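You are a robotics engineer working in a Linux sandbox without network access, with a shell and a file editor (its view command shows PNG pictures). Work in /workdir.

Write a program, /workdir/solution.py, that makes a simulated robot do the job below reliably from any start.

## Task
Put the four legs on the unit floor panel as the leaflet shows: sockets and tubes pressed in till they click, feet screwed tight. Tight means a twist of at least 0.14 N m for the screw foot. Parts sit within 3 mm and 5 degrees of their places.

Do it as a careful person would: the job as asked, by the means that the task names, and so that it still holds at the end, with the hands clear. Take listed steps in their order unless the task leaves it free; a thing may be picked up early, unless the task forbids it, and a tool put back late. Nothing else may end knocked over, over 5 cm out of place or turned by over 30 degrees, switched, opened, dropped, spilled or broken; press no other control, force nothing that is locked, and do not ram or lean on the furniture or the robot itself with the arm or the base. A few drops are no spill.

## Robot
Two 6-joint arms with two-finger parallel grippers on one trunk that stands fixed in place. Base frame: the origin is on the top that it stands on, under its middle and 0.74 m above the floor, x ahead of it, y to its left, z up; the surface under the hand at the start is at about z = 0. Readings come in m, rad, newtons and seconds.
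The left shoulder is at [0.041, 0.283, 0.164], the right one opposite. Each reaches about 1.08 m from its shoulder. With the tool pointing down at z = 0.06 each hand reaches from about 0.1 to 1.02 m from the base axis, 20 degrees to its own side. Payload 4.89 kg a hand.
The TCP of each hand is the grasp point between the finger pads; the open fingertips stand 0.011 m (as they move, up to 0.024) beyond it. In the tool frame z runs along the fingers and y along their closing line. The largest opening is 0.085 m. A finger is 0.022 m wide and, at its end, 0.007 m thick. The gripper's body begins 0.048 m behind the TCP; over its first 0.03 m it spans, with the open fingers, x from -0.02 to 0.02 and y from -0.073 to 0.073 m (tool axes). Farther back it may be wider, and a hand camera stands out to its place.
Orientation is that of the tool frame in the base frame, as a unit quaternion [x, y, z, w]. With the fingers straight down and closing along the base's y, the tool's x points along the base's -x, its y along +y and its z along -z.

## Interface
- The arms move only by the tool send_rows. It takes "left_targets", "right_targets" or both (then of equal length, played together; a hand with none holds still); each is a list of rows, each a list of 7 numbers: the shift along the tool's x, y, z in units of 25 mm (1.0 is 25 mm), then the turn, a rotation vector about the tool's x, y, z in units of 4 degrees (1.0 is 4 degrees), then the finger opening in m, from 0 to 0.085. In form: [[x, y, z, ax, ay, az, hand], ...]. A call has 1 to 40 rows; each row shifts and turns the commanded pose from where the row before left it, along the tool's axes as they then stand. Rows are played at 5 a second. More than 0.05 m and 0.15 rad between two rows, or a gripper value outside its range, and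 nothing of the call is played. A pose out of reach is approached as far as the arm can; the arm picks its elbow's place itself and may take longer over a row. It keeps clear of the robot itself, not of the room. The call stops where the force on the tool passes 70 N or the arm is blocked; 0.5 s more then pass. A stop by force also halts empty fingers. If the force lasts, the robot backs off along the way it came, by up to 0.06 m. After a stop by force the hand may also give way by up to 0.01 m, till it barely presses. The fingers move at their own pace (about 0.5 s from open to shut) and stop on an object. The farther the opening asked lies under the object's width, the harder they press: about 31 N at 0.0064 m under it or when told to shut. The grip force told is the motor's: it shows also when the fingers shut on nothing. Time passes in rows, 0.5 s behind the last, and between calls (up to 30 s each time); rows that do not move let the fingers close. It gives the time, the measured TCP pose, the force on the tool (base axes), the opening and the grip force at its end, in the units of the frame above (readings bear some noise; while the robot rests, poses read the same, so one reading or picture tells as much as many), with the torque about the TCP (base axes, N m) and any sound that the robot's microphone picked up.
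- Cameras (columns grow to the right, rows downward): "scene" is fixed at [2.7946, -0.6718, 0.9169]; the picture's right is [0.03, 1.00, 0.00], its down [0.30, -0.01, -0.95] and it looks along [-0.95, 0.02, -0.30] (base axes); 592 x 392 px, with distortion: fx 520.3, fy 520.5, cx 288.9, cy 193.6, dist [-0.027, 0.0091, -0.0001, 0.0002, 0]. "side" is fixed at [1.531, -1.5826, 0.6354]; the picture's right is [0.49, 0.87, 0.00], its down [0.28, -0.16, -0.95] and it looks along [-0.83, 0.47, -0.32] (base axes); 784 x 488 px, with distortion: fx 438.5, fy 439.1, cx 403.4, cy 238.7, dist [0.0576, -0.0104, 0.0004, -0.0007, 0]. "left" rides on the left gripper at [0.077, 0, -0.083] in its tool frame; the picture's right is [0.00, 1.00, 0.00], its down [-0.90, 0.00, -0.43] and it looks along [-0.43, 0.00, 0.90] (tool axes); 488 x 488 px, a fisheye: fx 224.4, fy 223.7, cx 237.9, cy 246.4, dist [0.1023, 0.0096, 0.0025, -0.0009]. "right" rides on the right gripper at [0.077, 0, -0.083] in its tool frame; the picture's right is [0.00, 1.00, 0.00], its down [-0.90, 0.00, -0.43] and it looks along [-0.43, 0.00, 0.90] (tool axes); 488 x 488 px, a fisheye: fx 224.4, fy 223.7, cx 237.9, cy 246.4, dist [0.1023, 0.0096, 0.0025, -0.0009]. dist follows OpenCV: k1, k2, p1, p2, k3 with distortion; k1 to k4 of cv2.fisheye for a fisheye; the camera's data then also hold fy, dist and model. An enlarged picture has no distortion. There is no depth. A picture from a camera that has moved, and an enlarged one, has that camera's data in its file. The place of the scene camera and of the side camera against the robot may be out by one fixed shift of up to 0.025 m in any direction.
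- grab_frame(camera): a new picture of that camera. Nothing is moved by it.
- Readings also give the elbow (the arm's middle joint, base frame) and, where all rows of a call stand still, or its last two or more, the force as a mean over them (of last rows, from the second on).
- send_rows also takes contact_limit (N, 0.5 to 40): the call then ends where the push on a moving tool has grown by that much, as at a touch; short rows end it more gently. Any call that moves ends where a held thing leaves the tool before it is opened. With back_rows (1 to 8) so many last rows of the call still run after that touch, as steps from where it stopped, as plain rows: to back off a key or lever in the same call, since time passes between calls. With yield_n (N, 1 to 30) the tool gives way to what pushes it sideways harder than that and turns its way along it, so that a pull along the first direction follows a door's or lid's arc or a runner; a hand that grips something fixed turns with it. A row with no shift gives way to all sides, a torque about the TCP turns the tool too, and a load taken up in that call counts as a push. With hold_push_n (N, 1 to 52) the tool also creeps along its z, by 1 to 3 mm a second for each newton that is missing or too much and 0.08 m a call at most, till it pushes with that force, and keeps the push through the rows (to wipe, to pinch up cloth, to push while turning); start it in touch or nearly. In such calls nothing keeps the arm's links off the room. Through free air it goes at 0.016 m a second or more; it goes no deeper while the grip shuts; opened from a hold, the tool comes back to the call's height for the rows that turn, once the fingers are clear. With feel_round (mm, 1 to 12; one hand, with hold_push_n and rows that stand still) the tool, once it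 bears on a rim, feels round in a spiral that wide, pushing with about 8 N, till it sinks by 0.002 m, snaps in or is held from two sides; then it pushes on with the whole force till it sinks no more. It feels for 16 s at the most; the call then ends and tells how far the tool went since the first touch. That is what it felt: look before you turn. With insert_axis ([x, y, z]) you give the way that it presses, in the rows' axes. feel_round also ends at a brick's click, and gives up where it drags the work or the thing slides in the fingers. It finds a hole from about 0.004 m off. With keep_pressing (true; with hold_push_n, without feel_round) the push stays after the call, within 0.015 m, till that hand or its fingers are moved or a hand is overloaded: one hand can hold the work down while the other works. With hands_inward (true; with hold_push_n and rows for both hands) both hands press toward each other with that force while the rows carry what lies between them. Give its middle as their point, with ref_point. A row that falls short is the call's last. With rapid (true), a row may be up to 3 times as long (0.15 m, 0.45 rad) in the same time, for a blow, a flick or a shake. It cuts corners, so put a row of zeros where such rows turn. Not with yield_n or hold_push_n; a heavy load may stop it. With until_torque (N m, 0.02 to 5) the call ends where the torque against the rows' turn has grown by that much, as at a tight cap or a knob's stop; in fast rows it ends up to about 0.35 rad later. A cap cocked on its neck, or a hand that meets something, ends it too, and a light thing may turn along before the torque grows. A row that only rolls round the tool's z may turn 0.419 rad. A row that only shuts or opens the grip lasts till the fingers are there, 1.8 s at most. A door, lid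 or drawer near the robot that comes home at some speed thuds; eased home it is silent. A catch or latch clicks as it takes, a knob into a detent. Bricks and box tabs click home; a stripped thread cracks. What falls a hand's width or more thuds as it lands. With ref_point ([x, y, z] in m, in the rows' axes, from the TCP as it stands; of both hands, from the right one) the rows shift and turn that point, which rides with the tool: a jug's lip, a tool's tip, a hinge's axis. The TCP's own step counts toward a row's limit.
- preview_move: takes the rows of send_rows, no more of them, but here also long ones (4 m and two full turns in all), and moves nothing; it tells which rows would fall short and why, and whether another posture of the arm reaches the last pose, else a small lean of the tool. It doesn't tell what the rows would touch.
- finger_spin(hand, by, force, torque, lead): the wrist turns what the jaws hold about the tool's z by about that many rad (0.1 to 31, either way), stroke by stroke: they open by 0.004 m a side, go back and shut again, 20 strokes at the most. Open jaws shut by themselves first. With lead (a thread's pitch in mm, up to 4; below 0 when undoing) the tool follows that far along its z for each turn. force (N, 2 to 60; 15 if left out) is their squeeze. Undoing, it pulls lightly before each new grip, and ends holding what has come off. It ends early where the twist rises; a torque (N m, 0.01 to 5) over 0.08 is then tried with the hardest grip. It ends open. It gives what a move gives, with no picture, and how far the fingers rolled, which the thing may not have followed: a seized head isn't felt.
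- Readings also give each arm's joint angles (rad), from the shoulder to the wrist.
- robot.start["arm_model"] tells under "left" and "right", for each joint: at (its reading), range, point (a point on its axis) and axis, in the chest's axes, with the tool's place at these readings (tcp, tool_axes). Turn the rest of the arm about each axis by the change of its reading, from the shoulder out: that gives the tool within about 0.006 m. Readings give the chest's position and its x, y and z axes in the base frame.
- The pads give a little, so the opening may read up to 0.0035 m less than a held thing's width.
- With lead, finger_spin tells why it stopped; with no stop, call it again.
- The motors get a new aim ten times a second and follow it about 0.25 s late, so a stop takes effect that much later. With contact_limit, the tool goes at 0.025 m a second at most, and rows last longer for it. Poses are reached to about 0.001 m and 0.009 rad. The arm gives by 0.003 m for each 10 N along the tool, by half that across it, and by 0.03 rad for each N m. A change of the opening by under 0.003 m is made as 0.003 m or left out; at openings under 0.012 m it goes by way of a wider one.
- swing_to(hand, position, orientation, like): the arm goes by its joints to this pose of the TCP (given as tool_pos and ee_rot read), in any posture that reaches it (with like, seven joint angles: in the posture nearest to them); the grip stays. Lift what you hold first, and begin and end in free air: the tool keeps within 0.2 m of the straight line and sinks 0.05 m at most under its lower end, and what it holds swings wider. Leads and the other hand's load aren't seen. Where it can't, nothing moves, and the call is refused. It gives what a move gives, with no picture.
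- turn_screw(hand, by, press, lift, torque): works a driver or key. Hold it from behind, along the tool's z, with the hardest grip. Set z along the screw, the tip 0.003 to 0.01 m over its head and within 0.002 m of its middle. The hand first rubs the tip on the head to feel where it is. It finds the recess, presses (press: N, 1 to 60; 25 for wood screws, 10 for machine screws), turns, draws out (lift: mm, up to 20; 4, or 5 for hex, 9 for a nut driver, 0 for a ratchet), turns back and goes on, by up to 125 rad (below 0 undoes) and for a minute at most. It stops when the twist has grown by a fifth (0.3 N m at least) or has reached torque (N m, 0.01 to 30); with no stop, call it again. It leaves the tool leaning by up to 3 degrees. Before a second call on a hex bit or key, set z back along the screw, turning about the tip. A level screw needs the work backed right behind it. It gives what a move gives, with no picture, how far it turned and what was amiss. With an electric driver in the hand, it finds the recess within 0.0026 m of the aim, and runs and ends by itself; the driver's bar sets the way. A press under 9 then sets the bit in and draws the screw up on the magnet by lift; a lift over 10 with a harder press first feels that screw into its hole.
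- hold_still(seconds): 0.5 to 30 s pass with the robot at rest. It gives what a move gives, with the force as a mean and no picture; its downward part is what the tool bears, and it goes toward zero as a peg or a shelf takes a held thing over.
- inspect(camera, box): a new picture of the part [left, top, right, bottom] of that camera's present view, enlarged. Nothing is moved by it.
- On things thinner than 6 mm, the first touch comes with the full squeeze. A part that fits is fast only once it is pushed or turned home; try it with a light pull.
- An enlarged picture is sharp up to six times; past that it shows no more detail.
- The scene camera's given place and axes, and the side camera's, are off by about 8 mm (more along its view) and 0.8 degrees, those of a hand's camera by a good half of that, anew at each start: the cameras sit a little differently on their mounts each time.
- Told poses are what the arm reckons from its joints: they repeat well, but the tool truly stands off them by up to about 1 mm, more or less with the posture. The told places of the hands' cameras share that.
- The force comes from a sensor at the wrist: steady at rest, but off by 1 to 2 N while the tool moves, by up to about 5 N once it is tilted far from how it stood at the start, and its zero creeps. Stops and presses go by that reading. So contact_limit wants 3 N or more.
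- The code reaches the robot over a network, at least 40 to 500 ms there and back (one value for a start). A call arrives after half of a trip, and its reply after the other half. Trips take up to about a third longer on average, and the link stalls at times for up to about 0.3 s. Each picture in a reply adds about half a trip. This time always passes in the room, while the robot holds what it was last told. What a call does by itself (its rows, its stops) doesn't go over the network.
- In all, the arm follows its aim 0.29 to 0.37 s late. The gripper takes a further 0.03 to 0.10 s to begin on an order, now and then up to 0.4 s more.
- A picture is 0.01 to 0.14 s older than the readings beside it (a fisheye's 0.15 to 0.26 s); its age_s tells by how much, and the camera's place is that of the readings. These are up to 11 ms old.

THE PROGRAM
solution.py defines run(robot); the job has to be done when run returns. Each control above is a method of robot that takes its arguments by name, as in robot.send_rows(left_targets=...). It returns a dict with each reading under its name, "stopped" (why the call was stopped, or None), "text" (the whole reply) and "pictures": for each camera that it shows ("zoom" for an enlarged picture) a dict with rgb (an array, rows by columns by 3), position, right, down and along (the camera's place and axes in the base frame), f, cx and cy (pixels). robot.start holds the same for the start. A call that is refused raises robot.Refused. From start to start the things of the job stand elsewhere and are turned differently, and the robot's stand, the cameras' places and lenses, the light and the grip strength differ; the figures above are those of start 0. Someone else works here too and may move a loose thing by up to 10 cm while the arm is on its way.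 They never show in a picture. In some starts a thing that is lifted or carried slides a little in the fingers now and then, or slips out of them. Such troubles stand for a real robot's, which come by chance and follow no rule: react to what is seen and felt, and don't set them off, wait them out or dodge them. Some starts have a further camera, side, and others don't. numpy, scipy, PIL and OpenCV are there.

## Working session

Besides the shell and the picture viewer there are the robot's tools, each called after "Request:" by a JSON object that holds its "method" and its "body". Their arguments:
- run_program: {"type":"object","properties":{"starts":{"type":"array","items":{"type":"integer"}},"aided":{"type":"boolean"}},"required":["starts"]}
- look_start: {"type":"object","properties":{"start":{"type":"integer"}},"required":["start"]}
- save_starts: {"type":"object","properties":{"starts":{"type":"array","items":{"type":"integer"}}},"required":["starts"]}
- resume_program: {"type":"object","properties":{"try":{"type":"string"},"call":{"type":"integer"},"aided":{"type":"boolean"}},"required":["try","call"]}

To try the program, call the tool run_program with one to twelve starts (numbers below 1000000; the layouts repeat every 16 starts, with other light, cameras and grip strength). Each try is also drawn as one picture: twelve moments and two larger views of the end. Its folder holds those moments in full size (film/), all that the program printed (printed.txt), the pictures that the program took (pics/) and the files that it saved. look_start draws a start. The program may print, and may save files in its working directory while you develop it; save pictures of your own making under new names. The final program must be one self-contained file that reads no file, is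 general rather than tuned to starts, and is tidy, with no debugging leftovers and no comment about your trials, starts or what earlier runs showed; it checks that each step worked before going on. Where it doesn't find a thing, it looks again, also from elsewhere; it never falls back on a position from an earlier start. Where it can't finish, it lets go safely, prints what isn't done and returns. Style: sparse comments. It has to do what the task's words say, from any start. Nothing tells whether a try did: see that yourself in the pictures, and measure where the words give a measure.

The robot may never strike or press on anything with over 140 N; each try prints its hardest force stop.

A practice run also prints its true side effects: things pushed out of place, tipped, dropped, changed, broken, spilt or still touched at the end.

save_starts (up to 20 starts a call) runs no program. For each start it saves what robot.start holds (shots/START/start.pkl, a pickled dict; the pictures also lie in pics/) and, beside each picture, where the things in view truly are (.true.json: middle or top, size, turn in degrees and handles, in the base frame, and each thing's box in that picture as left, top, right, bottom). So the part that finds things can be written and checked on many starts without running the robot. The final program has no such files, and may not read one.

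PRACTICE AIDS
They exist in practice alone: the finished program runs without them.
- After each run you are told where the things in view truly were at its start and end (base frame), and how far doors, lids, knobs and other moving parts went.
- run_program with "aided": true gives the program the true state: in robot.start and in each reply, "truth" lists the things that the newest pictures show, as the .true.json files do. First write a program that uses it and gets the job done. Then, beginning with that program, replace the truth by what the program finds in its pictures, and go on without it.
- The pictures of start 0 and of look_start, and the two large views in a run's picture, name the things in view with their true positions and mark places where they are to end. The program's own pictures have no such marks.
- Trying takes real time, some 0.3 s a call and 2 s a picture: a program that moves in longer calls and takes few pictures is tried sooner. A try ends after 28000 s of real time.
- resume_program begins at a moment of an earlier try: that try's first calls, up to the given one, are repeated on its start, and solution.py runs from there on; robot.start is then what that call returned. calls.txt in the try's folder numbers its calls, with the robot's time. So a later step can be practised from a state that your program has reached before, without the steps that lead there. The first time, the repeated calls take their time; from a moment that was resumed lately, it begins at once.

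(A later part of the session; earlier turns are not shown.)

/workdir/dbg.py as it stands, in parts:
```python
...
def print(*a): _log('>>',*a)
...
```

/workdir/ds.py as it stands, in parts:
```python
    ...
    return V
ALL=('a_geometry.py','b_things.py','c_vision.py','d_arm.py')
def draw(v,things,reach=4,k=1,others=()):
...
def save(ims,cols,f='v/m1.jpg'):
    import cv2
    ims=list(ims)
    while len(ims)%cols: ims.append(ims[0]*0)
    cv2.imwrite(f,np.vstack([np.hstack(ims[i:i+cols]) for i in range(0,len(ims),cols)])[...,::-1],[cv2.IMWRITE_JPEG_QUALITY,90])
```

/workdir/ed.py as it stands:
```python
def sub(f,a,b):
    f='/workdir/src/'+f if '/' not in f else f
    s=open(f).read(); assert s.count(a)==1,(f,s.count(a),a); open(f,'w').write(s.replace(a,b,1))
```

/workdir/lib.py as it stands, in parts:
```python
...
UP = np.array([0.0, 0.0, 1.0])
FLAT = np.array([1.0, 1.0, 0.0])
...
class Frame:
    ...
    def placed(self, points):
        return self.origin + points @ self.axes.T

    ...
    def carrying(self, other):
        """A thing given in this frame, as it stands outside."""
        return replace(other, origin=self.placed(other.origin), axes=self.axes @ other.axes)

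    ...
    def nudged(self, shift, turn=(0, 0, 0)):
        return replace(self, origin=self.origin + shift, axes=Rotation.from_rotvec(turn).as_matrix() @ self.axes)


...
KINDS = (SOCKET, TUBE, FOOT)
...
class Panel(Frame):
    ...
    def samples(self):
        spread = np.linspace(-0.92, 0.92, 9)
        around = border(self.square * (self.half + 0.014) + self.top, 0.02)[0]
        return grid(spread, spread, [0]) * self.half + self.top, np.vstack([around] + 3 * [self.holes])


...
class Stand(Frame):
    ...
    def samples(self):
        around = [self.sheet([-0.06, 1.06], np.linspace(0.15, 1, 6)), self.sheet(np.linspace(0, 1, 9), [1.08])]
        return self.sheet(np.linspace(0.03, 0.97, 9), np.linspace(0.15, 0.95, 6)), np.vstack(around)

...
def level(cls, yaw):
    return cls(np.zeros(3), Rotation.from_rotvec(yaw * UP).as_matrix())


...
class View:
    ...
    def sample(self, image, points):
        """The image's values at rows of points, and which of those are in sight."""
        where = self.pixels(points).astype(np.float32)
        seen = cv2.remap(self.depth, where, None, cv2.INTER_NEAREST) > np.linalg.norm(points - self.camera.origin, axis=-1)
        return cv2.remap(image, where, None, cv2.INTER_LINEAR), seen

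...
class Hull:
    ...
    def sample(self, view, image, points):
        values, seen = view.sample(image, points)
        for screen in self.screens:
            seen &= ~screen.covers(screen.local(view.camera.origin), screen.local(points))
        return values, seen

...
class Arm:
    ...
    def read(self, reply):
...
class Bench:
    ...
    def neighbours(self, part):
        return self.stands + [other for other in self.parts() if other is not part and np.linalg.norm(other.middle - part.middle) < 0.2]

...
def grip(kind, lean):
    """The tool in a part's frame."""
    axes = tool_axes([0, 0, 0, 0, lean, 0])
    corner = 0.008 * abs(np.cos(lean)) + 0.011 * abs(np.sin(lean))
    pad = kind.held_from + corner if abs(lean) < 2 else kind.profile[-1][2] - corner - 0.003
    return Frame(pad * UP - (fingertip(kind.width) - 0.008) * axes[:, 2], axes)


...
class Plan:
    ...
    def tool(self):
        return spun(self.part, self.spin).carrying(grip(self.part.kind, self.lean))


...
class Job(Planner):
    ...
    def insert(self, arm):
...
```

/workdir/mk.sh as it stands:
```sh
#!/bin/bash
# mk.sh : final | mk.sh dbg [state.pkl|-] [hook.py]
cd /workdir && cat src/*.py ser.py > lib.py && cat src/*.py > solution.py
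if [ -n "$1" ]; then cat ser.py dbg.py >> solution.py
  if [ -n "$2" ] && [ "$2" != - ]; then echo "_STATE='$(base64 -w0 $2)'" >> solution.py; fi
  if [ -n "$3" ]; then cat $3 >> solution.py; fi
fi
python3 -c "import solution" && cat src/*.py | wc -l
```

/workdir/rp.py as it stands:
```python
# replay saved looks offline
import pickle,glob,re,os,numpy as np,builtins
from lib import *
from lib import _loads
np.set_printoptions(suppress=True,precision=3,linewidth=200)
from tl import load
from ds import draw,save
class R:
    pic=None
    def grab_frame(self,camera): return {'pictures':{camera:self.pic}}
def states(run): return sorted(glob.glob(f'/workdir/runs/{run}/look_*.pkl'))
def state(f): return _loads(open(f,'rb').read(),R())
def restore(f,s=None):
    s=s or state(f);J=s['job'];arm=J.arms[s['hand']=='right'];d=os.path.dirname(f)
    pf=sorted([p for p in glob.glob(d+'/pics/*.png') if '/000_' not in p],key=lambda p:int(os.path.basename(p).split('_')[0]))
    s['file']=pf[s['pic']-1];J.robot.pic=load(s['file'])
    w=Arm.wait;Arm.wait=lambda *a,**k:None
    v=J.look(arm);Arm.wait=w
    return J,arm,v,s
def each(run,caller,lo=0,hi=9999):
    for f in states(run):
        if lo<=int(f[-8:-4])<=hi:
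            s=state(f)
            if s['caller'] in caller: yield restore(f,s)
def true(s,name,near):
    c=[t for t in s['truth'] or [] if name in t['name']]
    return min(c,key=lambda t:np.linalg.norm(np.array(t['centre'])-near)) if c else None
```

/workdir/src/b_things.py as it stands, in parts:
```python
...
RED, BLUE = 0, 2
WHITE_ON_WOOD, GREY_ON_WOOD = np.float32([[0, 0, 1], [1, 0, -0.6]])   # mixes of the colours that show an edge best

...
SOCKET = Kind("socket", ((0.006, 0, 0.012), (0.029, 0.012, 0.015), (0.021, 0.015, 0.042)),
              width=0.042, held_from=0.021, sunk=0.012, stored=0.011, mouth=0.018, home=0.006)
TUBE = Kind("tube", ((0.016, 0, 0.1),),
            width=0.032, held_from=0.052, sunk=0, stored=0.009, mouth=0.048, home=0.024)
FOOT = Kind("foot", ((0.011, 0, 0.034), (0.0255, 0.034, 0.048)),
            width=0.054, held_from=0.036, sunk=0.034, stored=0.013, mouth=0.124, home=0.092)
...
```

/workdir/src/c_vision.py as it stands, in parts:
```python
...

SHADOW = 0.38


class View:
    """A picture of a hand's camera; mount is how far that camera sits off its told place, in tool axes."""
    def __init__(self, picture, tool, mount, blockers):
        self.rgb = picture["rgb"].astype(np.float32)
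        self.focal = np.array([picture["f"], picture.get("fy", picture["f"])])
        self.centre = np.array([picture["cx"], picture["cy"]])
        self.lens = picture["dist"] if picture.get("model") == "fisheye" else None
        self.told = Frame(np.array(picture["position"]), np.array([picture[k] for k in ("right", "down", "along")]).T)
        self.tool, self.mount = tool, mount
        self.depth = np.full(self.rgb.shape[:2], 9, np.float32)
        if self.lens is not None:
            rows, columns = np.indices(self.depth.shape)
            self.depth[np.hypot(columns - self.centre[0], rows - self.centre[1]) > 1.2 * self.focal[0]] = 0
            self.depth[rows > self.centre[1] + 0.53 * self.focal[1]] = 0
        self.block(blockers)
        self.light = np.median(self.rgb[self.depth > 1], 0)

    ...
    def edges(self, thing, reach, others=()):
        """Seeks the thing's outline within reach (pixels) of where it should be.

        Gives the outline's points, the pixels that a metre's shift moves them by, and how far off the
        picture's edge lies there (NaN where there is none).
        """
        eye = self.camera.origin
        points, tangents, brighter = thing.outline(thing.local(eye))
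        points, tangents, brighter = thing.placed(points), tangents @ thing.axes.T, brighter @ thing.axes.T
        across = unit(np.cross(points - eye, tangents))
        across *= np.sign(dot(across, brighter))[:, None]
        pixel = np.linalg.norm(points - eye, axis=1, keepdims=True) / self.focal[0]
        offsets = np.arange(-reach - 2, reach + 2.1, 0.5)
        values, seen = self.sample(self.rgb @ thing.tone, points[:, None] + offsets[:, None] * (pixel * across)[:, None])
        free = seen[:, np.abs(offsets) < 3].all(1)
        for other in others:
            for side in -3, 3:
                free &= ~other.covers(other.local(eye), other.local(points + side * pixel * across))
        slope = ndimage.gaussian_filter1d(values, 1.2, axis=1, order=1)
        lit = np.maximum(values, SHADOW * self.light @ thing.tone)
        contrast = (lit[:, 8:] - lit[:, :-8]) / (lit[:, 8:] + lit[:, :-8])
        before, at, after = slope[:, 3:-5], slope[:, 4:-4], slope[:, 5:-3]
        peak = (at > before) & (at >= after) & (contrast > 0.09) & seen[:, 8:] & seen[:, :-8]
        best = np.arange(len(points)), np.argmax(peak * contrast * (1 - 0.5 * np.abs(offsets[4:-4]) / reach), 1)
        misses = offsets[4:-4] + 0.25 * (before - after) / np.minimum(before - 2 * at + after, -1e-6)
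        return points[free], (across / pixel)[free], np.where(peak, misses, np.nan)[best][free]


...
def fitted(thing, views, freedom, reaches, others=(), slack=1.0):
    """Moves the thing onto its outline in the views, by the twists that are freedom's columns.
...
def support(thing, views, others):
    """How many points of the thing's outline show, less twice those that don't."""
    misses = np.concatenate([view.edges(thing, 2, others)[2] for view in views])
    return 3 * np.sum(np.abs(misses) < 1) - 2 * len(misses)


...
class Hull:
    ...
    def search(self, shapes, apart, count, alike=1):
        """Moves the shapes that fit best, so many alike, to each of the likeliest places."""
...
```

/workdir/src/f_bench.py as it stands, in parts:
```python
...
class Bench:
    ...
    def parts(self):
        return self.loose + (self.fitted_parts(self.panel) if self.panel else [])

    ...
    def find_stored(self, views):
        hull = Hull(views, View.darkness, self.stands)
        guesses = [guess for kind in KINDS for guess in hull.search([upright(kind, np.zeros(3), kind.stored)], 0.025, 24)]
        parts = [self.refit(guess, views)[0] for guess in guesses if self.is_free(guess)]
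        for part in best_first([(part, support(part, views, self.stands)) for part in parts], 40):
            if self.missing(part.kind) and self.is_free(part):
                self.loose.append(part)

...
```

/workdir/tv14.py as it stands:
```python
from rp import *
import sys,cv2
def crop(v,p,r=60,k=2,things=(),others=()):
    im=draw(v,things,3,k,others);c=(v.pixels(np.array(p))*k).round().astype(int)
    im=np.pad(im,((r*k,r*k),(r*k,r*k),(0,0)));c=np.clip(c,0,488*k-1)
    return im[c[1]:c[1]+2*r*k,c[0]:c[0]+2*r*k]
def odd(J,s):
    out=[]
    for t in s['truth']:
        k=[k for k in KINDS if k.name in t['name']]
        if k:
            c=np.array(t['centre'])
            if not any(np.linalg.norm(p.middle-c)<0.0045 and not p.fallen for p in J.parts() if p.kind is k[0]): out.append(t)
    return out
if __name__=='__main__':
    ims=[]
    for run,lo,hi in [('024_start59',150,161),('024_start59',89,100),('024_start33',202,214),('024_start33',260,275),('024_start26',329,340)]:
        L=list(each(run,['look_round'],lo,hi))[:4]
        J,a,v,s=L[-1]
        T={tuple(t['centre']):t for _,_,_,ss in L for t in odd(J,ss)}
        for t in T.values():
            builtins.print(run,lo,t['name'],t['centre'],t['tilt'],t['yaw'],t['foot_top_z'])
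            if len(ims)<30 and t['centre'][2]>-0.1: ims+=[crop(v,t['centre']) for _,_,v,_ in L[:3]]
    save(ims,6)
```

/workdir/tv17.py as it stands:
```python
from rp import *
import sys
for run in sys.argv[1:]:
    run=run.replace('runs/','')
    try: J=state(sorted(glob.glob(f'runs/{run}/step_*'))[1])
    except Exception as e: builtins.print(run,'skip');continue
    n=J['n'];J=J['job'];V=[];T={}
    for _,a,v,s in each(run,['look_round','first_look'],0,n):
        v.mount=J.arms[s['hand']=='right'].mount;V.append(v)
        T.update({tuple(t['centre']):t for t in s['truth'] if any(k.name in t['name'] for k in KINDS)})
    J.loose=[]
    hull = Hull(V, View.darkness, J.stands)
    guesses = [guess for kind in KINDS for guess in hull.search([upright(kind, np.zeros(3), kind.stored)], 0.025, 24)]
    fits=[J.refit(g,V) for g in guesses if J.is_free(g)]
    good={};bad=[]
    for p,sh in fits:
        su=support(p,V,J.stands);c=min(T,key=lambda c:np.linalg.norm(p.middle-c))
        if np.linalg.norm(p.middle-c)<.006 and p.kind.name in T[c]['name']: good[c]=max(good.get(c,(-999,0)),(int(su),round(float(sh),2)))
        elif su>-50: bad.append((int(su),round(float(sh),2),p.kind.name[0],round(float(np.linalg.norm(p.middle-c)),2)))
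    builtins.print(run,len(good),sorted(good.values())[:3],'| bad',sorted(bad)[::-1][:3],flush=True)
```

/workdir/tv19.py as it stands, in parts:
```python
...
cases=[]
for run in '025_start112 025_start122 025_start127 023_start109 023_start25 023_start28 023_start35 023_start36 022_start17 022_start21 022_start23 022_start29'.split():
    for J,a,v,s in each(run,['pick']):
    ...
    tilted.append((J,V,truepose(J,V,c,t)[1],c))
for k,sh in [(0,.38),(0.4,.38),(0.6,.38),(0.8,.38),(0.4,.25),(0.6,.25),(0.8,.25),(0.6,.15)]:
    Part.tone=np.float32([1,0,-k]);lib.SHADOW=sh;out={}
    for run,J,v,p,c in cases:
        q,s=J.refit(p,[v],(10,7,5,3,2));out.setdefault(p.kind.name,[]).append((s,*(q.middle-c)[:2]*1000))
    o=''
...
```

```bash
cd /workdir; cat > tv20.py <<'E'
from rp import *
import lib,sys
from tv14 import crop
ims=[]
for run in sorted(os.listdir('runs')):
    if run<'021': continue
    try:
        L=list(each(run,['look_round'],30,74))
    except Exception as e: continue
    o=''
    for J,a,v,s in L[:1]+L[7:8]:
        t=true(s,'floor panel',np.zeros(3))
        if not t: continue
        P=level(Panel,np.radians(t['yaw'])).nudged(np.array(t['centre'])*FLAT)
        val,seen=v.sample(v.rgb,P.placed(P.samples()[0])[None]);w=np.median(val[seen],0)
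        g=v.rgb[440:470,200:280].reshape(-1,3).mean(0)
        o+=f' | panel {w} {w[2]/w[0]:.2f} light {v.light} {v.light[2]/v.light[0]:.2f} grip {g[0]:.0f} {g[2]/g[0]:.2f}'
    builtins.print(run,o)
E
python3 tv20.py
```

```text
021_start14  | panel [184.531 167.719 151.656] 0.82 light [136. 108.  74.] 0.54 grip 42 0.97 | panel [196.773 185.111 167.895] 0.85 light [153. 127.  88.] 0.58 grip 36 0.93
021_start2  | panel [155.372 158.188 159.037] 1.02 light [125. 112.  86.] 0.69 grip 42 1.28 | panel [186.141 188.988 189.   ] 1.02 light [149. 133. 101.] 0.68 grip 42 1.20
021_start6  | panel [145.83  136.662 127.777] 0.88 light [110.  90.  65.] 0.59 grip 32 1.12 | panel [153.25  143.    131.527] 0.86 light [119.  97.  68.] 0.57 grip 22 0.93
021_start8  | panel [185.078 172.008 159.156] 0.86 light [140. 115.  82.] 0.59 grip 33 1.04 | panel [182.391 166.75  156.75 ] 0.86 light [145. 115.  80.] 0.55 grip 25 0.88
022_start17  | panel [186.5   185.562 179.008] 0.96 light [145. 127.  94.] 0.65 grip 48 1.18 | panel [155.868 151.971 144.697] 0.93 light [122. 104.  74.] 0.61 grip 26 1.06
022_start19  | panel [187.535 172.301 155.188] 0.83 light [151. 120.  81.] 0.54 grip 39 0.91 | panel [182.938 174.86  158.434] 0.87 light [150. 124.  83.] 0.55 grip 41 0.98
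022_start20  | panel [155.879 146.281 135.602] 0.87 light [120.  97.  65.] 0.54 grip 37 0.99 | panel [225.824 212.125 195.908] 0.87 light [177. 145.  98.] 0.55 grip 56 0.97
022_start21  | panel [200.312 193.467 184.375] 0.92 light [160. 137.  97.] 0.61 grip 66 1.08 | panel [222.219 213.979 204.48 ] 0.92 light [179. 153. 111.] 0.62 grip 50 1.02
022_start23  | panel [181.639 166.412 152.176] 0.84 light [139. 111.  75.] 0.54 grip 47 0.99 | panel [217.217 201.695 182.5  ] 0.84 light [172. 141.  95.] 0.55 grip 35 0.89
022_start29  | panel [182.492 163.742 151.02 ] 0.83 light [143. 111.  76.] 0.53 grip 43 0.95 | panel [197.168 188.562 177.797] 0.90 light [158. 132.  92.] 0.58 grip 36 0.94
023_start109  | panel [198.297 195.092 184.244] 0.93 light [155. 135.  94.] 0.61 grip 39 1.09 | panel [215.918 208.555 196.188] 0.91 light [172. 147. 101.] 0.59 grip 43 0.97
023_start25  | panel [153.858 151.562 150.678] 0.98 light [117. 101.  75.] 0.64 grip 37 1.12 | panel [185.914 178.366 180.308] 0.97 light [143. 119.  89.] 0.62 grip 28 0.97
023_start27  | panel [168.966 158.725 151.906] 0.90 light [134. 108.  76.] 0.57 grip 42 1.01 | panel [189.195 184.376 181.25 ] 0.96 light [160. 137. 102.] 0.64 grip 33 0.89
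023_start28  | panel [167.505 158.187 151.383] 0.90 light [132. 108.  78.] 0.59 grip 45 1.08 | panel [172.699 156.406 147.625] 0.85 light [135. 106.  75.] 0.56 grip 33 0.94
023_start35  | panel [163.391 156.422 151.328] 0.93 light [131. 110.  81.] 0.62 grip 33 1.07 | panel [169.094 160.9   155.781] 0.92 light [136. 112.  81.] 0.60 grip 31 1.08
023_start36  | panel [178.031 162.398 150.219] 0.84 light [132. 105.  74.] 0.56 grip 30 0.98 | panel [212.938 197.656 180.   ] 0.85 light [169. 136.  92.] 0.54 grip 36 0.89
024_start26  | panel [188.461 170.583 148.139] 0.79 light [149. 117.  73.] 0.49 grip 37 0.88 | panel [180.125 169.496 150.797] 0.84 light [140. 114.  73.] 0.52 grip 39 0.94
024_start31  | panel [153.75  151.72  150.195] 0.98 light [120. 102.  73.] 0.61 grip 24 1.16 | panel [166.688 156.    147.344] 0.88 light [130. 104.  71.] 0.55 grip 37 1.05
024_start33  | panel [184.106 172.812 166.508] 0.90 light [146. 120.  87.] 0.60 grip 47 1.09 | panel [241.978 234.    223.027] 0.92 light [195. 168. 120.] 0.62 grip 52 1.03
024_start59  | panel [164.63  148.795 137.304] 0.83 light [130. 101.  69.] 0.53 grip 34 0.86 | panel [188.562 182.531 175.031] 0.93 light [160. 136.  98.] 0.61 grip 40 0.91
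025_start112  | panel [169.719 159.531 151.406] 0.89 light [136. 112.  79.] 0.58 grip 45 1.09 | panel [174.391 164.75  155.364] 0.89 light [140. 114.  80.] 0.57 grip 31 0.97
025_start122  | panel [164.875 154.734 146.539] 0.89 light [124. 101.  71.] 0.57 grip 34 1.02 | panel [162.262 155.893 148.439] 0.91 light [125. 104.  72.] 0.58 grip 28 0.96
025_start127  | panel [170.863 152.201 137.195] 0.80 light [130.  99.  66.] 0.51 grip 39 0.98 | panel [185.    161.098 140.983] 0.76 light [143. 108.  68.] 0.48 grip 30 0.74
```

```bash
cd /workdir; cat > /tmp/e.py <<'E'
from ed import sub
sub('c_vision.py','self.rgb @ thing.tone','self.rgb @ (thing.tone / self.light)')
sub('c_vision.py','SHADOW * self.light @ thing.tone)','0.38)')
sub('c_vision.py','''SHADOW = 0.38


''','')
sub('b_things.py','[1, 0, -0.6]','[2.6, 0, -1.1]')
sub('c_vision.py','np.median(self.rgb[self.depth > 1], 0)','np.median(self.rgb[self.depth > 1], 0) + 1')
E
PYTHONPATH=. python3 /tmp/e.py; ./mk.sh dbg; python3 - <<'E'
s=open('/workdir/tv19.py').read()
s=s.replace("for k,sh in [(0,.38),(0.4,.38),(0.6,.38),(0.8,.38),(0.4,.25),(0.6,.25),(0.8,.25),(0.6,.15)]:","for k,sh in [(0.35,.25),(0.48,.25),(0.53,.25),(0.42,.18),(0.42,.25)]:")
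s=s.replace("Part.tone=np.float32([1,0,-k]);lib.SHADOW=sh;","Part.tone=np.float32([1,0,-k])*.38/sh/(1-k);W=[];")
s=s.replace("out.setdefault","W.append((s,q,v,J.neighbours(p)));out.setdefault")
s+='''
from tv14 import crop
W.sort(key=lambda w:w[0])
save([crop(v,q.middle,r=40,k=4,things=[q],others=o) for kind in (FOOT,TUBE,SOCKET) for s,q,v,o in [w for w in W if w[1].kind is kind][:4]],4)
'''
open('/workdir/tv19.py','w').write(s)
E
python3 tv19.py
```

```text
1448
0.35 0.25 socket 0.94 min 0.76 e 0.97 | tube 0.87 min 0.78 e 1.08 | foot 0.82 min 0.67 e 0.89 |  0.68/27 0.94/30 0.88/27 0.70/27 0.86/40
0.48 0.25 socket 0.97 min 0.82 e 0.97 | tube 0.88 min 0.80 e 1.10 | foot 0.85 min 0.67 e 0.89 |  0.88/26 0.97/30 0.92/27 0.82/27 0.86/40
0.53 0.25 socket 0.97 min 0.56 e 0.97 | tube 0.88 min 0.76 e 1.11 | foot 0.88 min 0.78 e 0.89 |  0.91/25 0.94/30 0.91/27 0.89/25 0.84/40
0.42 0.18 socket 0.96 min 0.77 e 0.97 | tube 0.88 min 0.79 e 1.09 | foot 0.83 min 0.71 e 0.89 |  0.81/28 0.97/30 0.93/28 0.72/27 0.86/40
0.42 0.25 socket 0.96 min 0.77 e 0.97 | tube 0.88 min 0.79 e 1.10 | foot 0.83 min 0.67 e 0.89 |  0.81/29 0.97/30 0.91/27 0.71/27 0.86/40
```

View /workdir/v/m1.jpg

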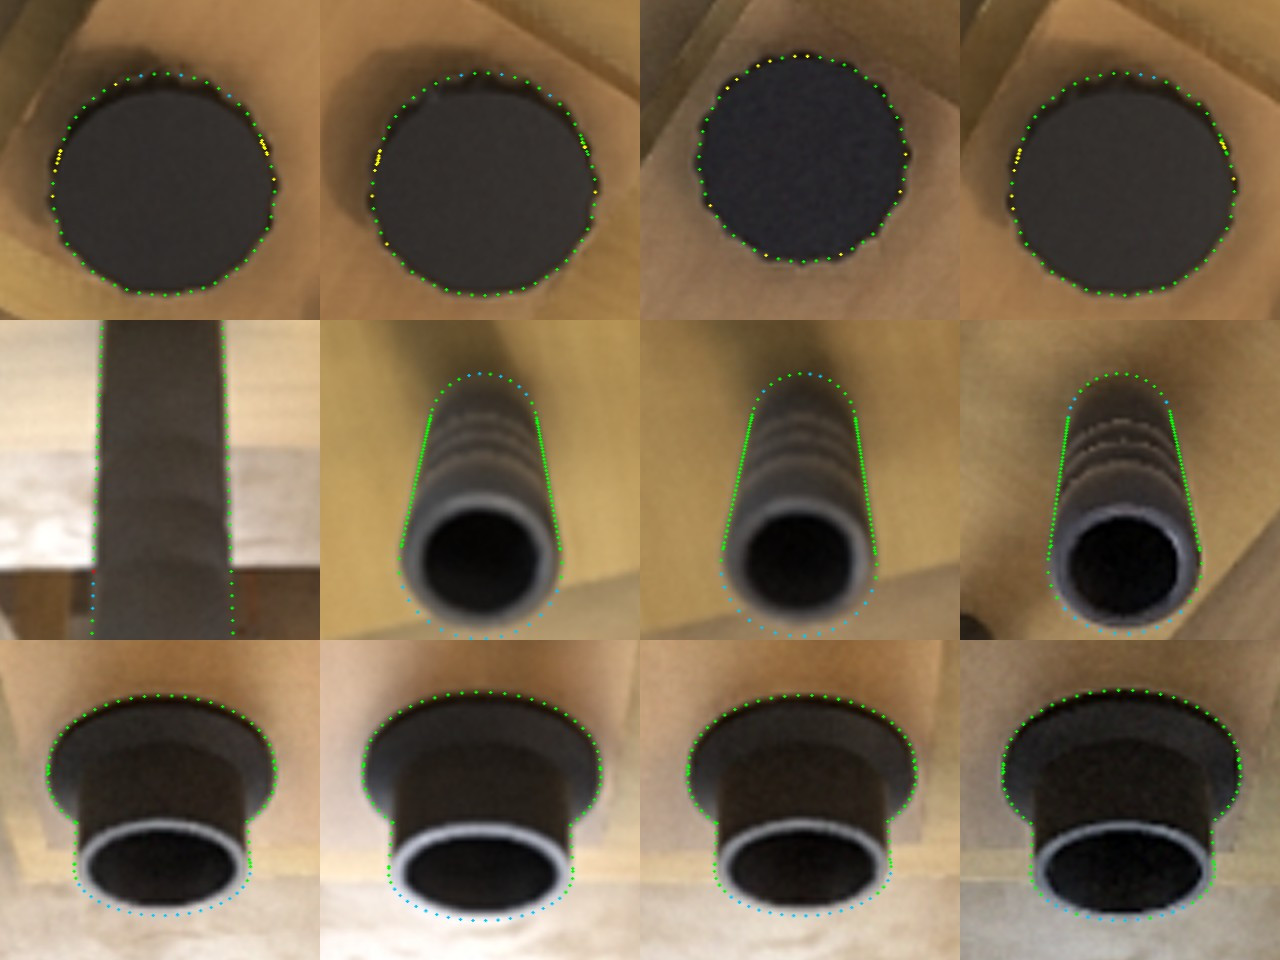

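```bash
cd /workdir; sed -i 's/\[2.6, 0, -1.1\]/[3.1, 0, -1.42]/' src/b_things.py; ./mk.sh dbg; (python3 tv15.py 024_start59 024_start26 > /tmp/a.txt 2>&1 &  (python3 tv15.py 024_start33 024_start31; python3 tv17.py runs/025* runs/024* runs/023_start27 runs/023_start109) > /tmp/b.txt 2>&1; wait); cat /tmp/a.txt /tmp/b.txt | grep -v '\[\]  ' | cut -c1-330
```

```text
1448
start59 100 [ 0.84 -0.34] ['socket err [ 0. -1. -0.] tilt 39/38 sup 178 sh 0.86']  4s
start59 124 [ 0.65 -0.31] ['socket err [ 0. -0. -1.] tilt 0/0 sup 320 sh 1.00'] MISSED [((0.812, -0.562, 0.048), 38)] 3s
start59 137 [ 0.76 -0.23] ['socket err [-0. -1. -2.] tilt 0/0 sup 263 sh 0.98']  5s
start59 161 [ 0.84 -0.34] ['socket err [-0. -0. -1.] tilt 0/0 sup 271 sh 1.00', 'socket err [ 1. -1. -0.] tilt 31/27 sup 205 sh 0.97'] MISSED [((0.826, -0.401, 0.021), 27)] 7s
start59 174 [ 0.76 -0.23] ['socket err [-0. -1. -1.] tilt 0/0 sup 268 sh 0.99', 'socket err [ 0. -1.  0.] tilt 27/27 sup 73 sh 0.75']  7s
start59 199 [ 0.7  -0.58] ['socket err [ 0. -0.  1.] tilt 27/27 sup 268 sh 0.98', 'socket err [ 1. -1.  1.] tilt 28/27 sup 206 sh 0.94', 'socket err [ 0.  1. -2.] tilt 0/0 sup 193 sh 0.94']  8s
start59 212 [ 0.51 -0.19] ['socket err [ 1. -1. -1.] tilt 0/0 sup 212 sh 0.94', 'socket err [-2.  1.  3.] tilt 26/27 sup 106 sh 0.84']  13s
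start59 271 [ 0.76 -0.23] ['socket err [ 0. -1. -1.] tilt 28/27 sup 120 sh 0.80']  9s
start59 305 [ 0.82 -0.41] ['socket err [ 1. -1. -0.] tilt 30/27 sup 201 sh 0.88', 'socket err [0. 1. 3.] tilt 10/27 sup 169 sh 0.84', 'tube err [ 1. -0. -2.] tilt 0/0 sup 169 sh 0.82']  19s
start59 387 [ 0.7  -0.58] ['socket err [ 0. -0.  1.] tilt 26/27 sup 237 sh 0.98', 'socket err [ 1. -1.  0.] tilt 28/27 sup 226 sh 0.92']  7s
start59 400 [ 0.51 -0.19] ['socket err [-2.  1.  3.] tilt 27/27 sup 87 sh 0.81']  8s
start59 412 [ 0.81 -0.3 ] ['socket err [ 1. -1.  0.] tilt 30/27 sup 195 sh 0.95', 'socket err [ 0. -0. -1.] tilt 26/27 sup 137 sh 0.82']  8s
start59 434 [ 0.84 -0.34] ['socket err [ 1. -1. -0.] tilt 31/27 sup 202 sh 0.96', 'socket err [ 0. -1. -1.] tilt 0/0 sup 228 sh 0.98', 'socket err [ 0. -0. -1.] tilt 29/27 sup 136 sh 0.82']  16s
start26 286 [0.69 0.15] ['tube err [-1. -1. -2.] tilt 0/0 sup 320 sh 0.96']  11s
start33 99 [ 0.36 -0.07] ['socket err [ 0. -1. -1.] tilt 0/0 sup 244 sh 1.00']  3s
start33 126 [ 0.36 -0.07] ['socket err [-1.  1. -0.] tilt 0/0 sup 318 sh 1.00']  3s
start33 166 [ 0.36 -0.07] ['socket err [ 0. -0. -1.] tilt 0/0 sup 254 sh 1.00']  4s
start33 190 [ 0.36 -0.07] ['socket err [ 0. -0. -1.] tilt 0/0 sup 216 sh 0.95']  5s
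start33 213 [ 0.51 -0.13] ['socket err [-0.  0. -1.] tilt 0/0 sup 301 sh 0.98']  4s
start33 271 [ 0.63 -0.09] ['socket err [ 0.  1. -1.] tilt 0/0 sup 245 sh 0.99']  4s
start33 298 [ 0.5  -0.08] ['socket err [ 1. -2. -1.] tilt 0/0 sup 208 sh 0.98']  5s
start33 341 [ 0.72 -0.35] ['socket err [ 0.  0. -1.] tilt 0/0 sup 279 sh 0.97']  4s
start33 419 [ 0.72 -0.35] ['socket err [ 0.  0. -1.] tilt 0/0 sup 281 sh 0.98']  3s
start31 151 [0.66 0.16] ['socket err [ 0. -0. -1.] tilt 0/0 sup 313 sh 1.00']  5s
025_start112 12 [(319, 0.8), (507, 0.86), (536, 0.91)] | bad [(24, 0.81, 't', 0.39)]
025_start122 12 [(355, 0.82), (513, 0.93), (603, 0.99)] | bad []
025_start127 12 [(453, 0.85), (519, 0.92), (680, 0.85)] | bad []
024_start26 12 [(183, 0.74), (539, 0.92), (568, 0.79)] | bad []
024_start31 12 [(312, 0.88), (486, 0.79), (616, 0.96)] | bad [(5, 0.52, 'f', 0.4)]
024_start33 12 [(401, 0.8), (656, 0.99), (695, 1.0)] | bad []
024_start59 12 [(289, 0.83), (368, 0.93), (385, 0.94)] | bad [(-26, 0.39, 'f', 0.35)]
023_start27 12 [(188, 0.76), (245, 0.85), (285, 0.77)] | bad []
023_start109 12 [(482, 0.97), (679, 0.9), (685, 0.98)] | bad [(-42, 0.41, 's', 0.69)]
```

```bash
cd /workdir; sed -i 's/for part in parts\], 40):/for part in parts], 80):/' src/f_bench.py; ./mk.sh dbg; grep -h 'hold err' runs/02[0-35]*/printed.txt | python3 -c "
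import sys,re,numpy as np
X=[]
for l in sys.stdin:
    m=re.search(r'err \[(.*?)\] tilt (\d+)',l);X.append([*map(float,m[1].split()),int(m[2])])
X=np.array(X);print(len(X),X.std(0),np.abs(X).max(0),np.bincount(X[:,3].astype(int)))"
cat > tv21.py <<'E'
from rp import *
out={}
for run in '025_start112 025_start122 025_start127 023_start109 023_start25 023_start28 023_start35 023_start36 022_start17 022_start21 022_start23 022_start29'.split():
    for J,arm,v,s in each(run,['hover']):
        if not arm.held: continue
        part,(x,y,z)=arm.tool.carrying(arm.held),arm.tool.axes.T
        F=[np.r_[0.01*x,0,0,0],np.r_[0.01*z,0,0,0],np.r_[0,0,0,0.1*y]]
        seen,share=fitted(part,[v],np.transpose(F),(14,10,6,4,3),J.parts(),slack=2)
        d=(seen.origin-part.origin)*1000
        out.setdefault(part.kind.name,[]).append([share,d@np.cross(y,UP),d[2],np.degrees(np.cross(part.axes[:,2],seen.axes[:,2])@y),np.degrees(J.plan.lean),len(v.edges(part,2,J.parts())[2]),support(part,[v],J.parts()),support(seen,[v],J.parts())])
for k,x in out.items():
    x=np.array(x);builtins.print(k,len(x),'\n mean',np.nanmean(x,0),'\n std ',np.nanstd(x,0),'\n min ',np.nanmin(x,0),'\n max ',np.nanmax(x,0))
E
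python3 tv21.py
```

```text
1448
socket 46 
 mean [ 0.945  0.887 -0.506 -0.128 10.761 46.696 -5.217 25.065] 
 std  [ 0.067  1.433  0.729  1.475 16.184  2.903 31.665 18.619] 
 min  [  0.756  -3.212  -3.347  -3.492 -45.     39.    -63.    -11.   ] 
 max  [ 1.     4.633  0.739  2.854 45.    56.    48.    46.   ]
tube 44 
 mean [  0.863   2.083  -0.33   -0.688   7.955  44.068 -25.341  -6.136] 
 std  [ 0.154  1.66   4.437  2.827 13.83   9.953 43.17  30.493] 
 min  [  0.568  -0.29  -12.877  -7.719 -15.     31.    -83.    -70.   ] 
 max  [ 1.     7.255  9.84   5.479 45.    73.    44.    44.   ]
foot 44 
 mean [  0.894   1.035   0.552  -1.57   -6.25   43.864 -22.068   3.114] 
 std  [ 0.073  1.673  1.242  1.705  9.116  2.581 16.944 13.587] 
 min  [  0.705  -3.502  -1.88   -6.182 -25.     35.    -63.    -24.   ] 
 max  [ 1.     3.738  3.249  2.349 -0.    48.     6.    35.   ]Traceback (most recent call last):
  File "<string>", line 5, in <module>
    m=re.search(r'err \[(.*?)\] tilt (\d+)',l);X.append([*map(float,m[1].split()),int(m[2])])
                                                                    ~^^^
TypeError: 'NoneType' object is not subscriptable
```

```bash
cd /workdir; grep -h 'hold err' runs/02[0-35]*/printed.txt | python3 -c "
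import sys,re,numpy as np
X=[]
for l in sys.stdin:
    m=re.search(r'err \[(.*?)\] tilt (\d+)',l)
    if m: X.append([*map(float,m[1].split()),int(m[2])])
X=np.array(X);print(len(X),X.std(0),np.abs(X).max(0),np.bincount(X[:,3].astype(int)))"
cat > tv22.py <<'E'
from rp import *
from tv14 import crop
ims={}
for run in '025_start112 025_start122 023_start109 023_start25 023_start28'.split():
    for J,arm,v,s in each(run,['hover']):
        if not arm.held: continue
        part=arm.tool.carrying(arm.held)
        ims.setdefault((part.kind.name,round(np.degrees(J.plan.lean))),crop(v,arm.tool.placed(0.02*UP),r=105,k=2,things=[part],others=J.parts())[::1,50:-50])
builtins.print(sorted(ims))
save([ims[k] for k in sorted(ims)][:12],4)
E
python3 tv22.py
```

```text
26 [0.78359662 0.71256682 0.59192045 0.        ] [1.9 1.4 2.3 0. ] [26]
[('foot', -25), ('foot', -15), ('foot', 0), ('socket', 0), ('socket', 15), ('socket', 25), ('socket', 35), ('tube', -15), ('tube', 0), ('tube', 15), ('tube', 35)]
```

View /workdir/v/m1.jpg

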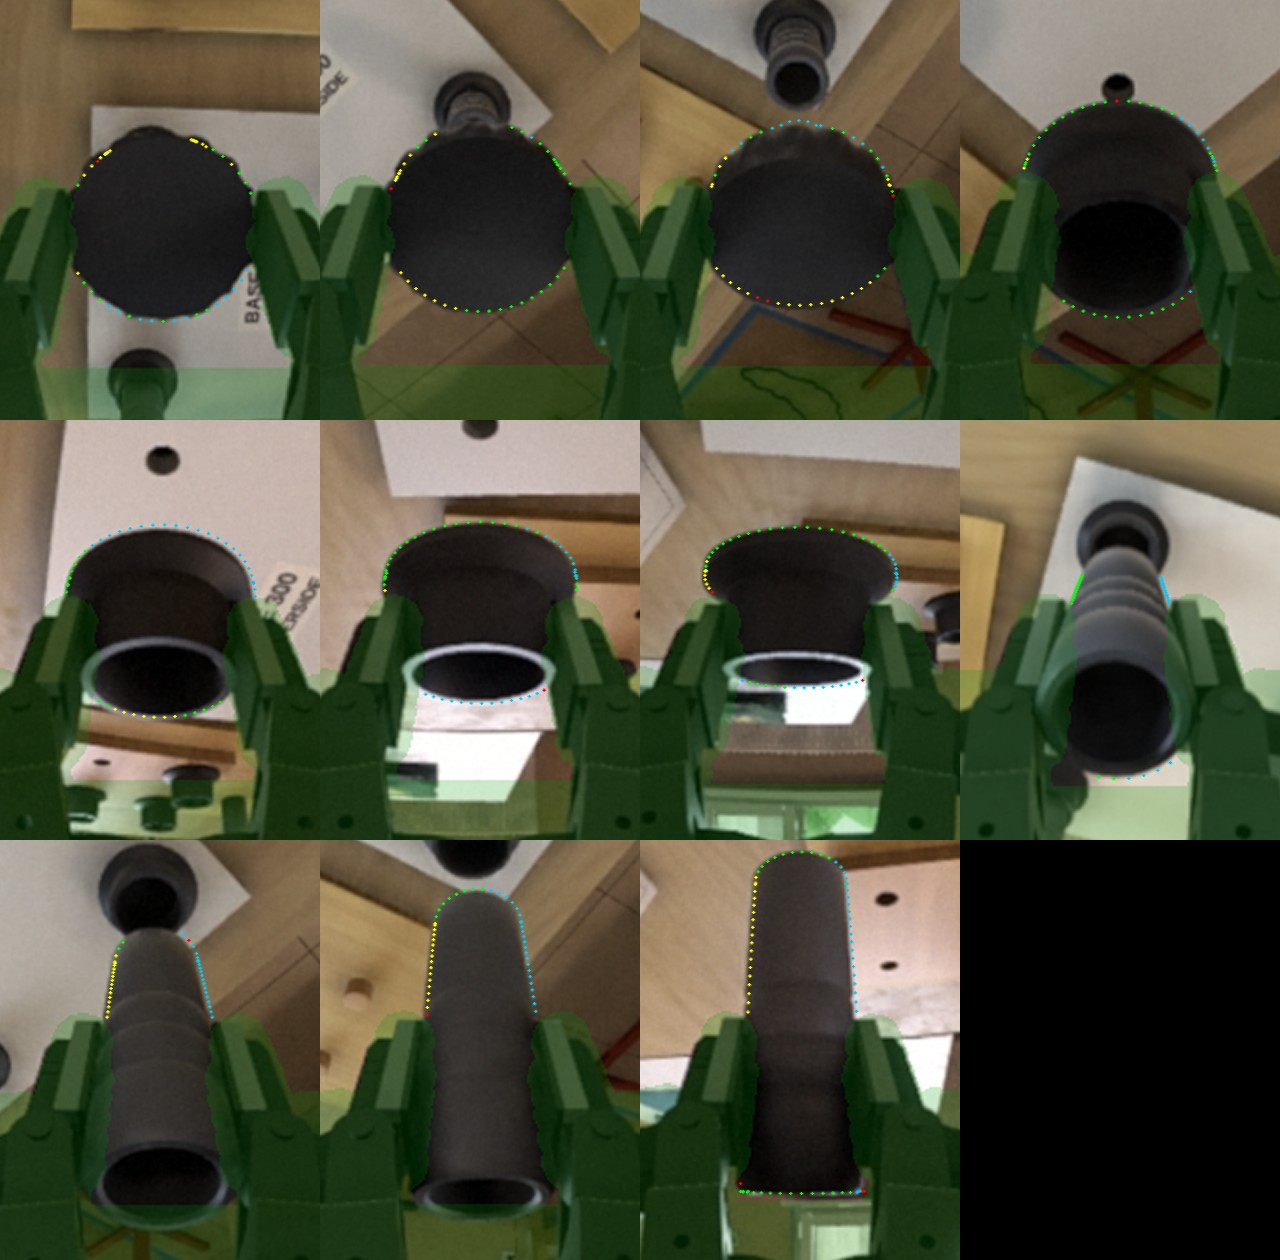

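```bash
cd /workdir; cat > /tmp/s.py <<'E'
import re,glob,numpy as np,sys
sys.path.insert(0,'/workdir')
from lib import *
import builtins
out={}
for f in sorted(glob.glob('/workdir/runs/0*/printed.txt')):
    if '024_' in f: continue
    cur=None
    for l in open(f):
        m=re.search(r'pick (socket|tube|foot) .* lean (-?\d+)',l)
        if m: cur=({k.name:k for k in KINDS}[m[1]],np.radians(int(m[2])))
        m=re.search(r'p=\[(.*?)\].*snap',l)
        if m and cur:
            z=float(m[1].split()[2]);out.setdefault(cur[0].name,[]).append((round((z-grip(*cur).origin[2]-cur[0].home)*1000,1),f.split('/')[-2]));cur=None
for k,x in out.items():
    x.sort();builtins.print(k,len(x),np.percentile([a for a,b in x],[5,25,50,75,95]),x[:4],x[-4:])
E
python3 /tmp/s.py; grep -l -i -E 'left the|slip|slid' runs/*/printed.txt; ls runs | wc -l
```

```text
socket 82 [-2.095 -0.575 -0.05   0.4    0.795] [(np.float64(-2.9), '022_start21'), (np.float64(-2.3), '022_start23'), (np.float64(-2.3), '023_start28'), (np.float64(-2.1), '021_start2')] [(np.float64(0.9), '022_start17'), (np.float64(0.9), '023_start25'), (np.float64(0.9), '025_start122'), (np.float64(1.0), '022_start23')]
tube 76 [-2.125 -0.6    0.1    0.4    0.8  ] [(np.float64(-2.6), '021_start2'), (np.float64(-2.5), '021_start2'), (np.float64(-2.3), '021_start6'), (np.float64(-2.2), '023_start28')] [(np.float64(0.8), '023_start36'), (np.float64(1.0), '025_start122'), (np.float64(2.4), '016_start45'), (np.float64(3.4), '023_start109')]
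runs/008_start79/printed.txt
runs/009_start29/printed.txt
runs/010_start109/printed.txt
runs/010_start15/printed.txt
runs/010_start31/printed.txt
runs/010_start45/printed.txt
runs/010_start47/printed.txt
runs/010_start61/printed.txt
runs/010_start63/printed.txt
runs/010_start77/printed.txt
runs/010_start79/printed.txt
runs/010_start93/printed.txt
runs/016_start45/printed.txt
runs/017_start0/printed.txt
runs/020_start0/printed.txt
runs/021_start14/printed.txt
runs/021_start2/printed.txt
runs/024_start26/printed.txt
runs/024_start31/printed.txt
runs/024_start33/printed.txt
runs/024_start59/printed.txt
runs/025_start122/printed.txt
79
```

```bash
cd /workdir; grep -i -E 'left the|slip|thud' runs/00*/printed.txt runs/01*/printed.txt runs/02[0-35]*/printed.txt | cut -c1-260 | head -20; grep -E 'hold err' runs/023_start109/printed.txt runs/016_start45/printed.txt; ls runs | tr '\n' ' '
```

```text
runs/008_start79/printed.txt:    print(name,k,'w',w,x.r[h+'_gripper_width'],'g',g,'slip',np.round((rel-rel0)*1000,1),'tilt',t['tilt'],'t',rr['time_s'])
runs/009_start29/printed.txt:leg socket 0 w 0.042 0.042 g 26.9 slip [ 0.4 -0.  -0.3] tilt 0 t 30.5
runs/009_start29/printed.txt:leg socket 1 w 0.042 0.042 g 26.5 slip [0.6 0.1 0.6] tilt 0 t 57.7
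runs/009_start29/printed.txt:leg socket 2 w 0.042 0.042 g 26.7 slip [ 0.3  0.1 -0.1] tilt 0 t 87.9
runs/009_start29/printed.txt:leg socket 3 w 0.042 0.042 g 26.6 slip [ 0.1 -0.   0.5] tilt 0 t 116.5
runs/009_start29/printed.txt:leg tube 0 w 0.0319 0.0319 g 27.1 slip [0.9 0.3 0.1] tilt 0 t 143.0
runs/009_start29/printed.txt:leg tube 1 w 0.0319 0.0319 g 26.9 slip [-0.5 -0.3 -0.6] tilt 0 t 171.6
runs/009_start29/printed.txt:leg tube 2 w 0.0319 0.0319 g 26.9 slip [ 0.8 -0.4  0.1] tilt 0 t 200.7
runs/009_start29/printed.txt:leg tube 3 w 0.0319 0.0319 g 26.8 slip [-0.1 -0.2 -0.6] tilt 0 t 228.2
runs/009_start29/printed.txt:screw foot 0 w 0.054 0.054 g 26.8 slip [ 0.1  0.6 -0.2] tilt 0 t 257.0
runs/009_start29/printed.txt:screw foot 1 w 0.0 0.0 g 20.3 slip [-189.7   -4.5   -2.1] tilt 0 t 281.4
runs/009_start29/printed.txt:screw foot 2 w 0.054 0.054 g 26.8 slip [-0.2  0.2 -0.3] tilt 1 t 300.6
runs/009_start29/printed.txt:screw foot 3 w 0.054 0.054 g 26.8 slip [ 0.4 -0.1 -0.3] tilt 0 t 324.5
runs/010_start109/printed.txt:leg socket 0 w 0.0421 0.0413 g 42.0 slip [ 0.  -0.6 -0. ] tilt 0 t 32.3
runs/010_start109/printed.txt:leg socket 1 w 0.0421 0.0421 g 41.9 slip [ 0.   0.9 -0.8] tilt 0 t 61.3
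runs/010_start109/printed.txt:leg socket 2 w 0.0421 0.0421 g 41.4 slip [0.7 0.1 0.1] tilt 0 t 93.0
runs/010_start109/printed.txt:leg socket 3 w 0.0421 0.0421 g 42.5 slip [-0.4 -0.5 -0.3] tilt 0 t 126.8
runs/010_start109/printed.txt:leg tube 0 w 0.0321 0.0321 g 41.9 slip [ 0.4 -0.1  0.2] tilt 0 t 154.9
runs/010_start109/printed.txt:send_rows [0.5082 0.0493 0.185 ] t=184.0 p=[0.4617, 0.3354, 0.2287] z=[-0.006  0.004] F=[0.3, 0.6, 0.0] T=[-0.1, 0.05, -0.02] w=0.0 g=33.4 q7=0.661 stop=stopped in row 5 (left hand): the held thing left the tool; the commanded pos
runs/010_start109/printed.txt:leg tube 1 w 0.0321 0.0 g 41.5 slip [-34.   49.9 144.6] tilt 3 t 184.0
runs/023_start109/printed.txt:[85 154s] hold err [ 1.5  0.2 -0.1] 
runs/023_start109/printed.txt:[101 184s] hold err [ 1.7  0.1 -0.3] 
runs/023_start109/printed.txt:[119 222s] hold err [ 0.2 -0.3  0. ] 
runs/023_start109/printed.txt:[135 251s] hold err [-0.4 -0.2 -0.5] 
runs/023_start109/printed.txt:[154 292s] hold err [ 1.1 -0.1  2.9] 
runs/023_start109/printed.txt:[172 327s] hold err [1.7 0.5 0.1] 
runs/023_start109/printed.txt:[189 359s] hold err [ 1.7 -0.5  0.3] 
runs/023_start109/printed.txt:[205 392s] hold err [ 0.6 -0.4  0.5] 
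runs/023_start109/printed.txt:[222 428s] hold err [ 1.1 -0.4 -0. ] 
runs/023_start109/printed.txt:[301 590s] hold err [ 1.6 -0.5 -0.1] 
runs/023_start109/printed.txt:[371 736s] hold err [ 0.5 -0.2  0.1] 
runs/023_start109/printed.txt:[449 896s] hold err [1.2 0.7 0.1] 
002_start11 003_start0 005_start13 006_start13 007_start13 008_start13 008_start15 008_start29 008_start31 008_start45 008_start47 008_start61 008_start63 008_start77 008_start79 008_start93 008_start95 009_start29 010_start109 010_start15 010_start31 010_start45 010_start47 010_start61 010_start63 010_start77 010_start79 010_start93 011_start29 012_start29 013_start0 013_start11 013_start13 013_start2 013_start24 013_start9 014_start13 014_start24 015_start100 015_start103 015_start105 015_start107 015_start110 015_start111 015_start96 015_start98 016_start17 016_start45 017_start0 017_start45 018_start45 019_start45 020_start0 020_start14 020_start2 020_start6 021_start14 021_start2 021_start6 021_start8 022_start17 022_start19 022_start20 022_start21 022_start23 022_start29 023_start109 023_start25 023_start27 023_start28 023_start35 023_start36 024_start26 024_start31 024_start33 024_start59 025_start112 025_start122 025_start127 
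```

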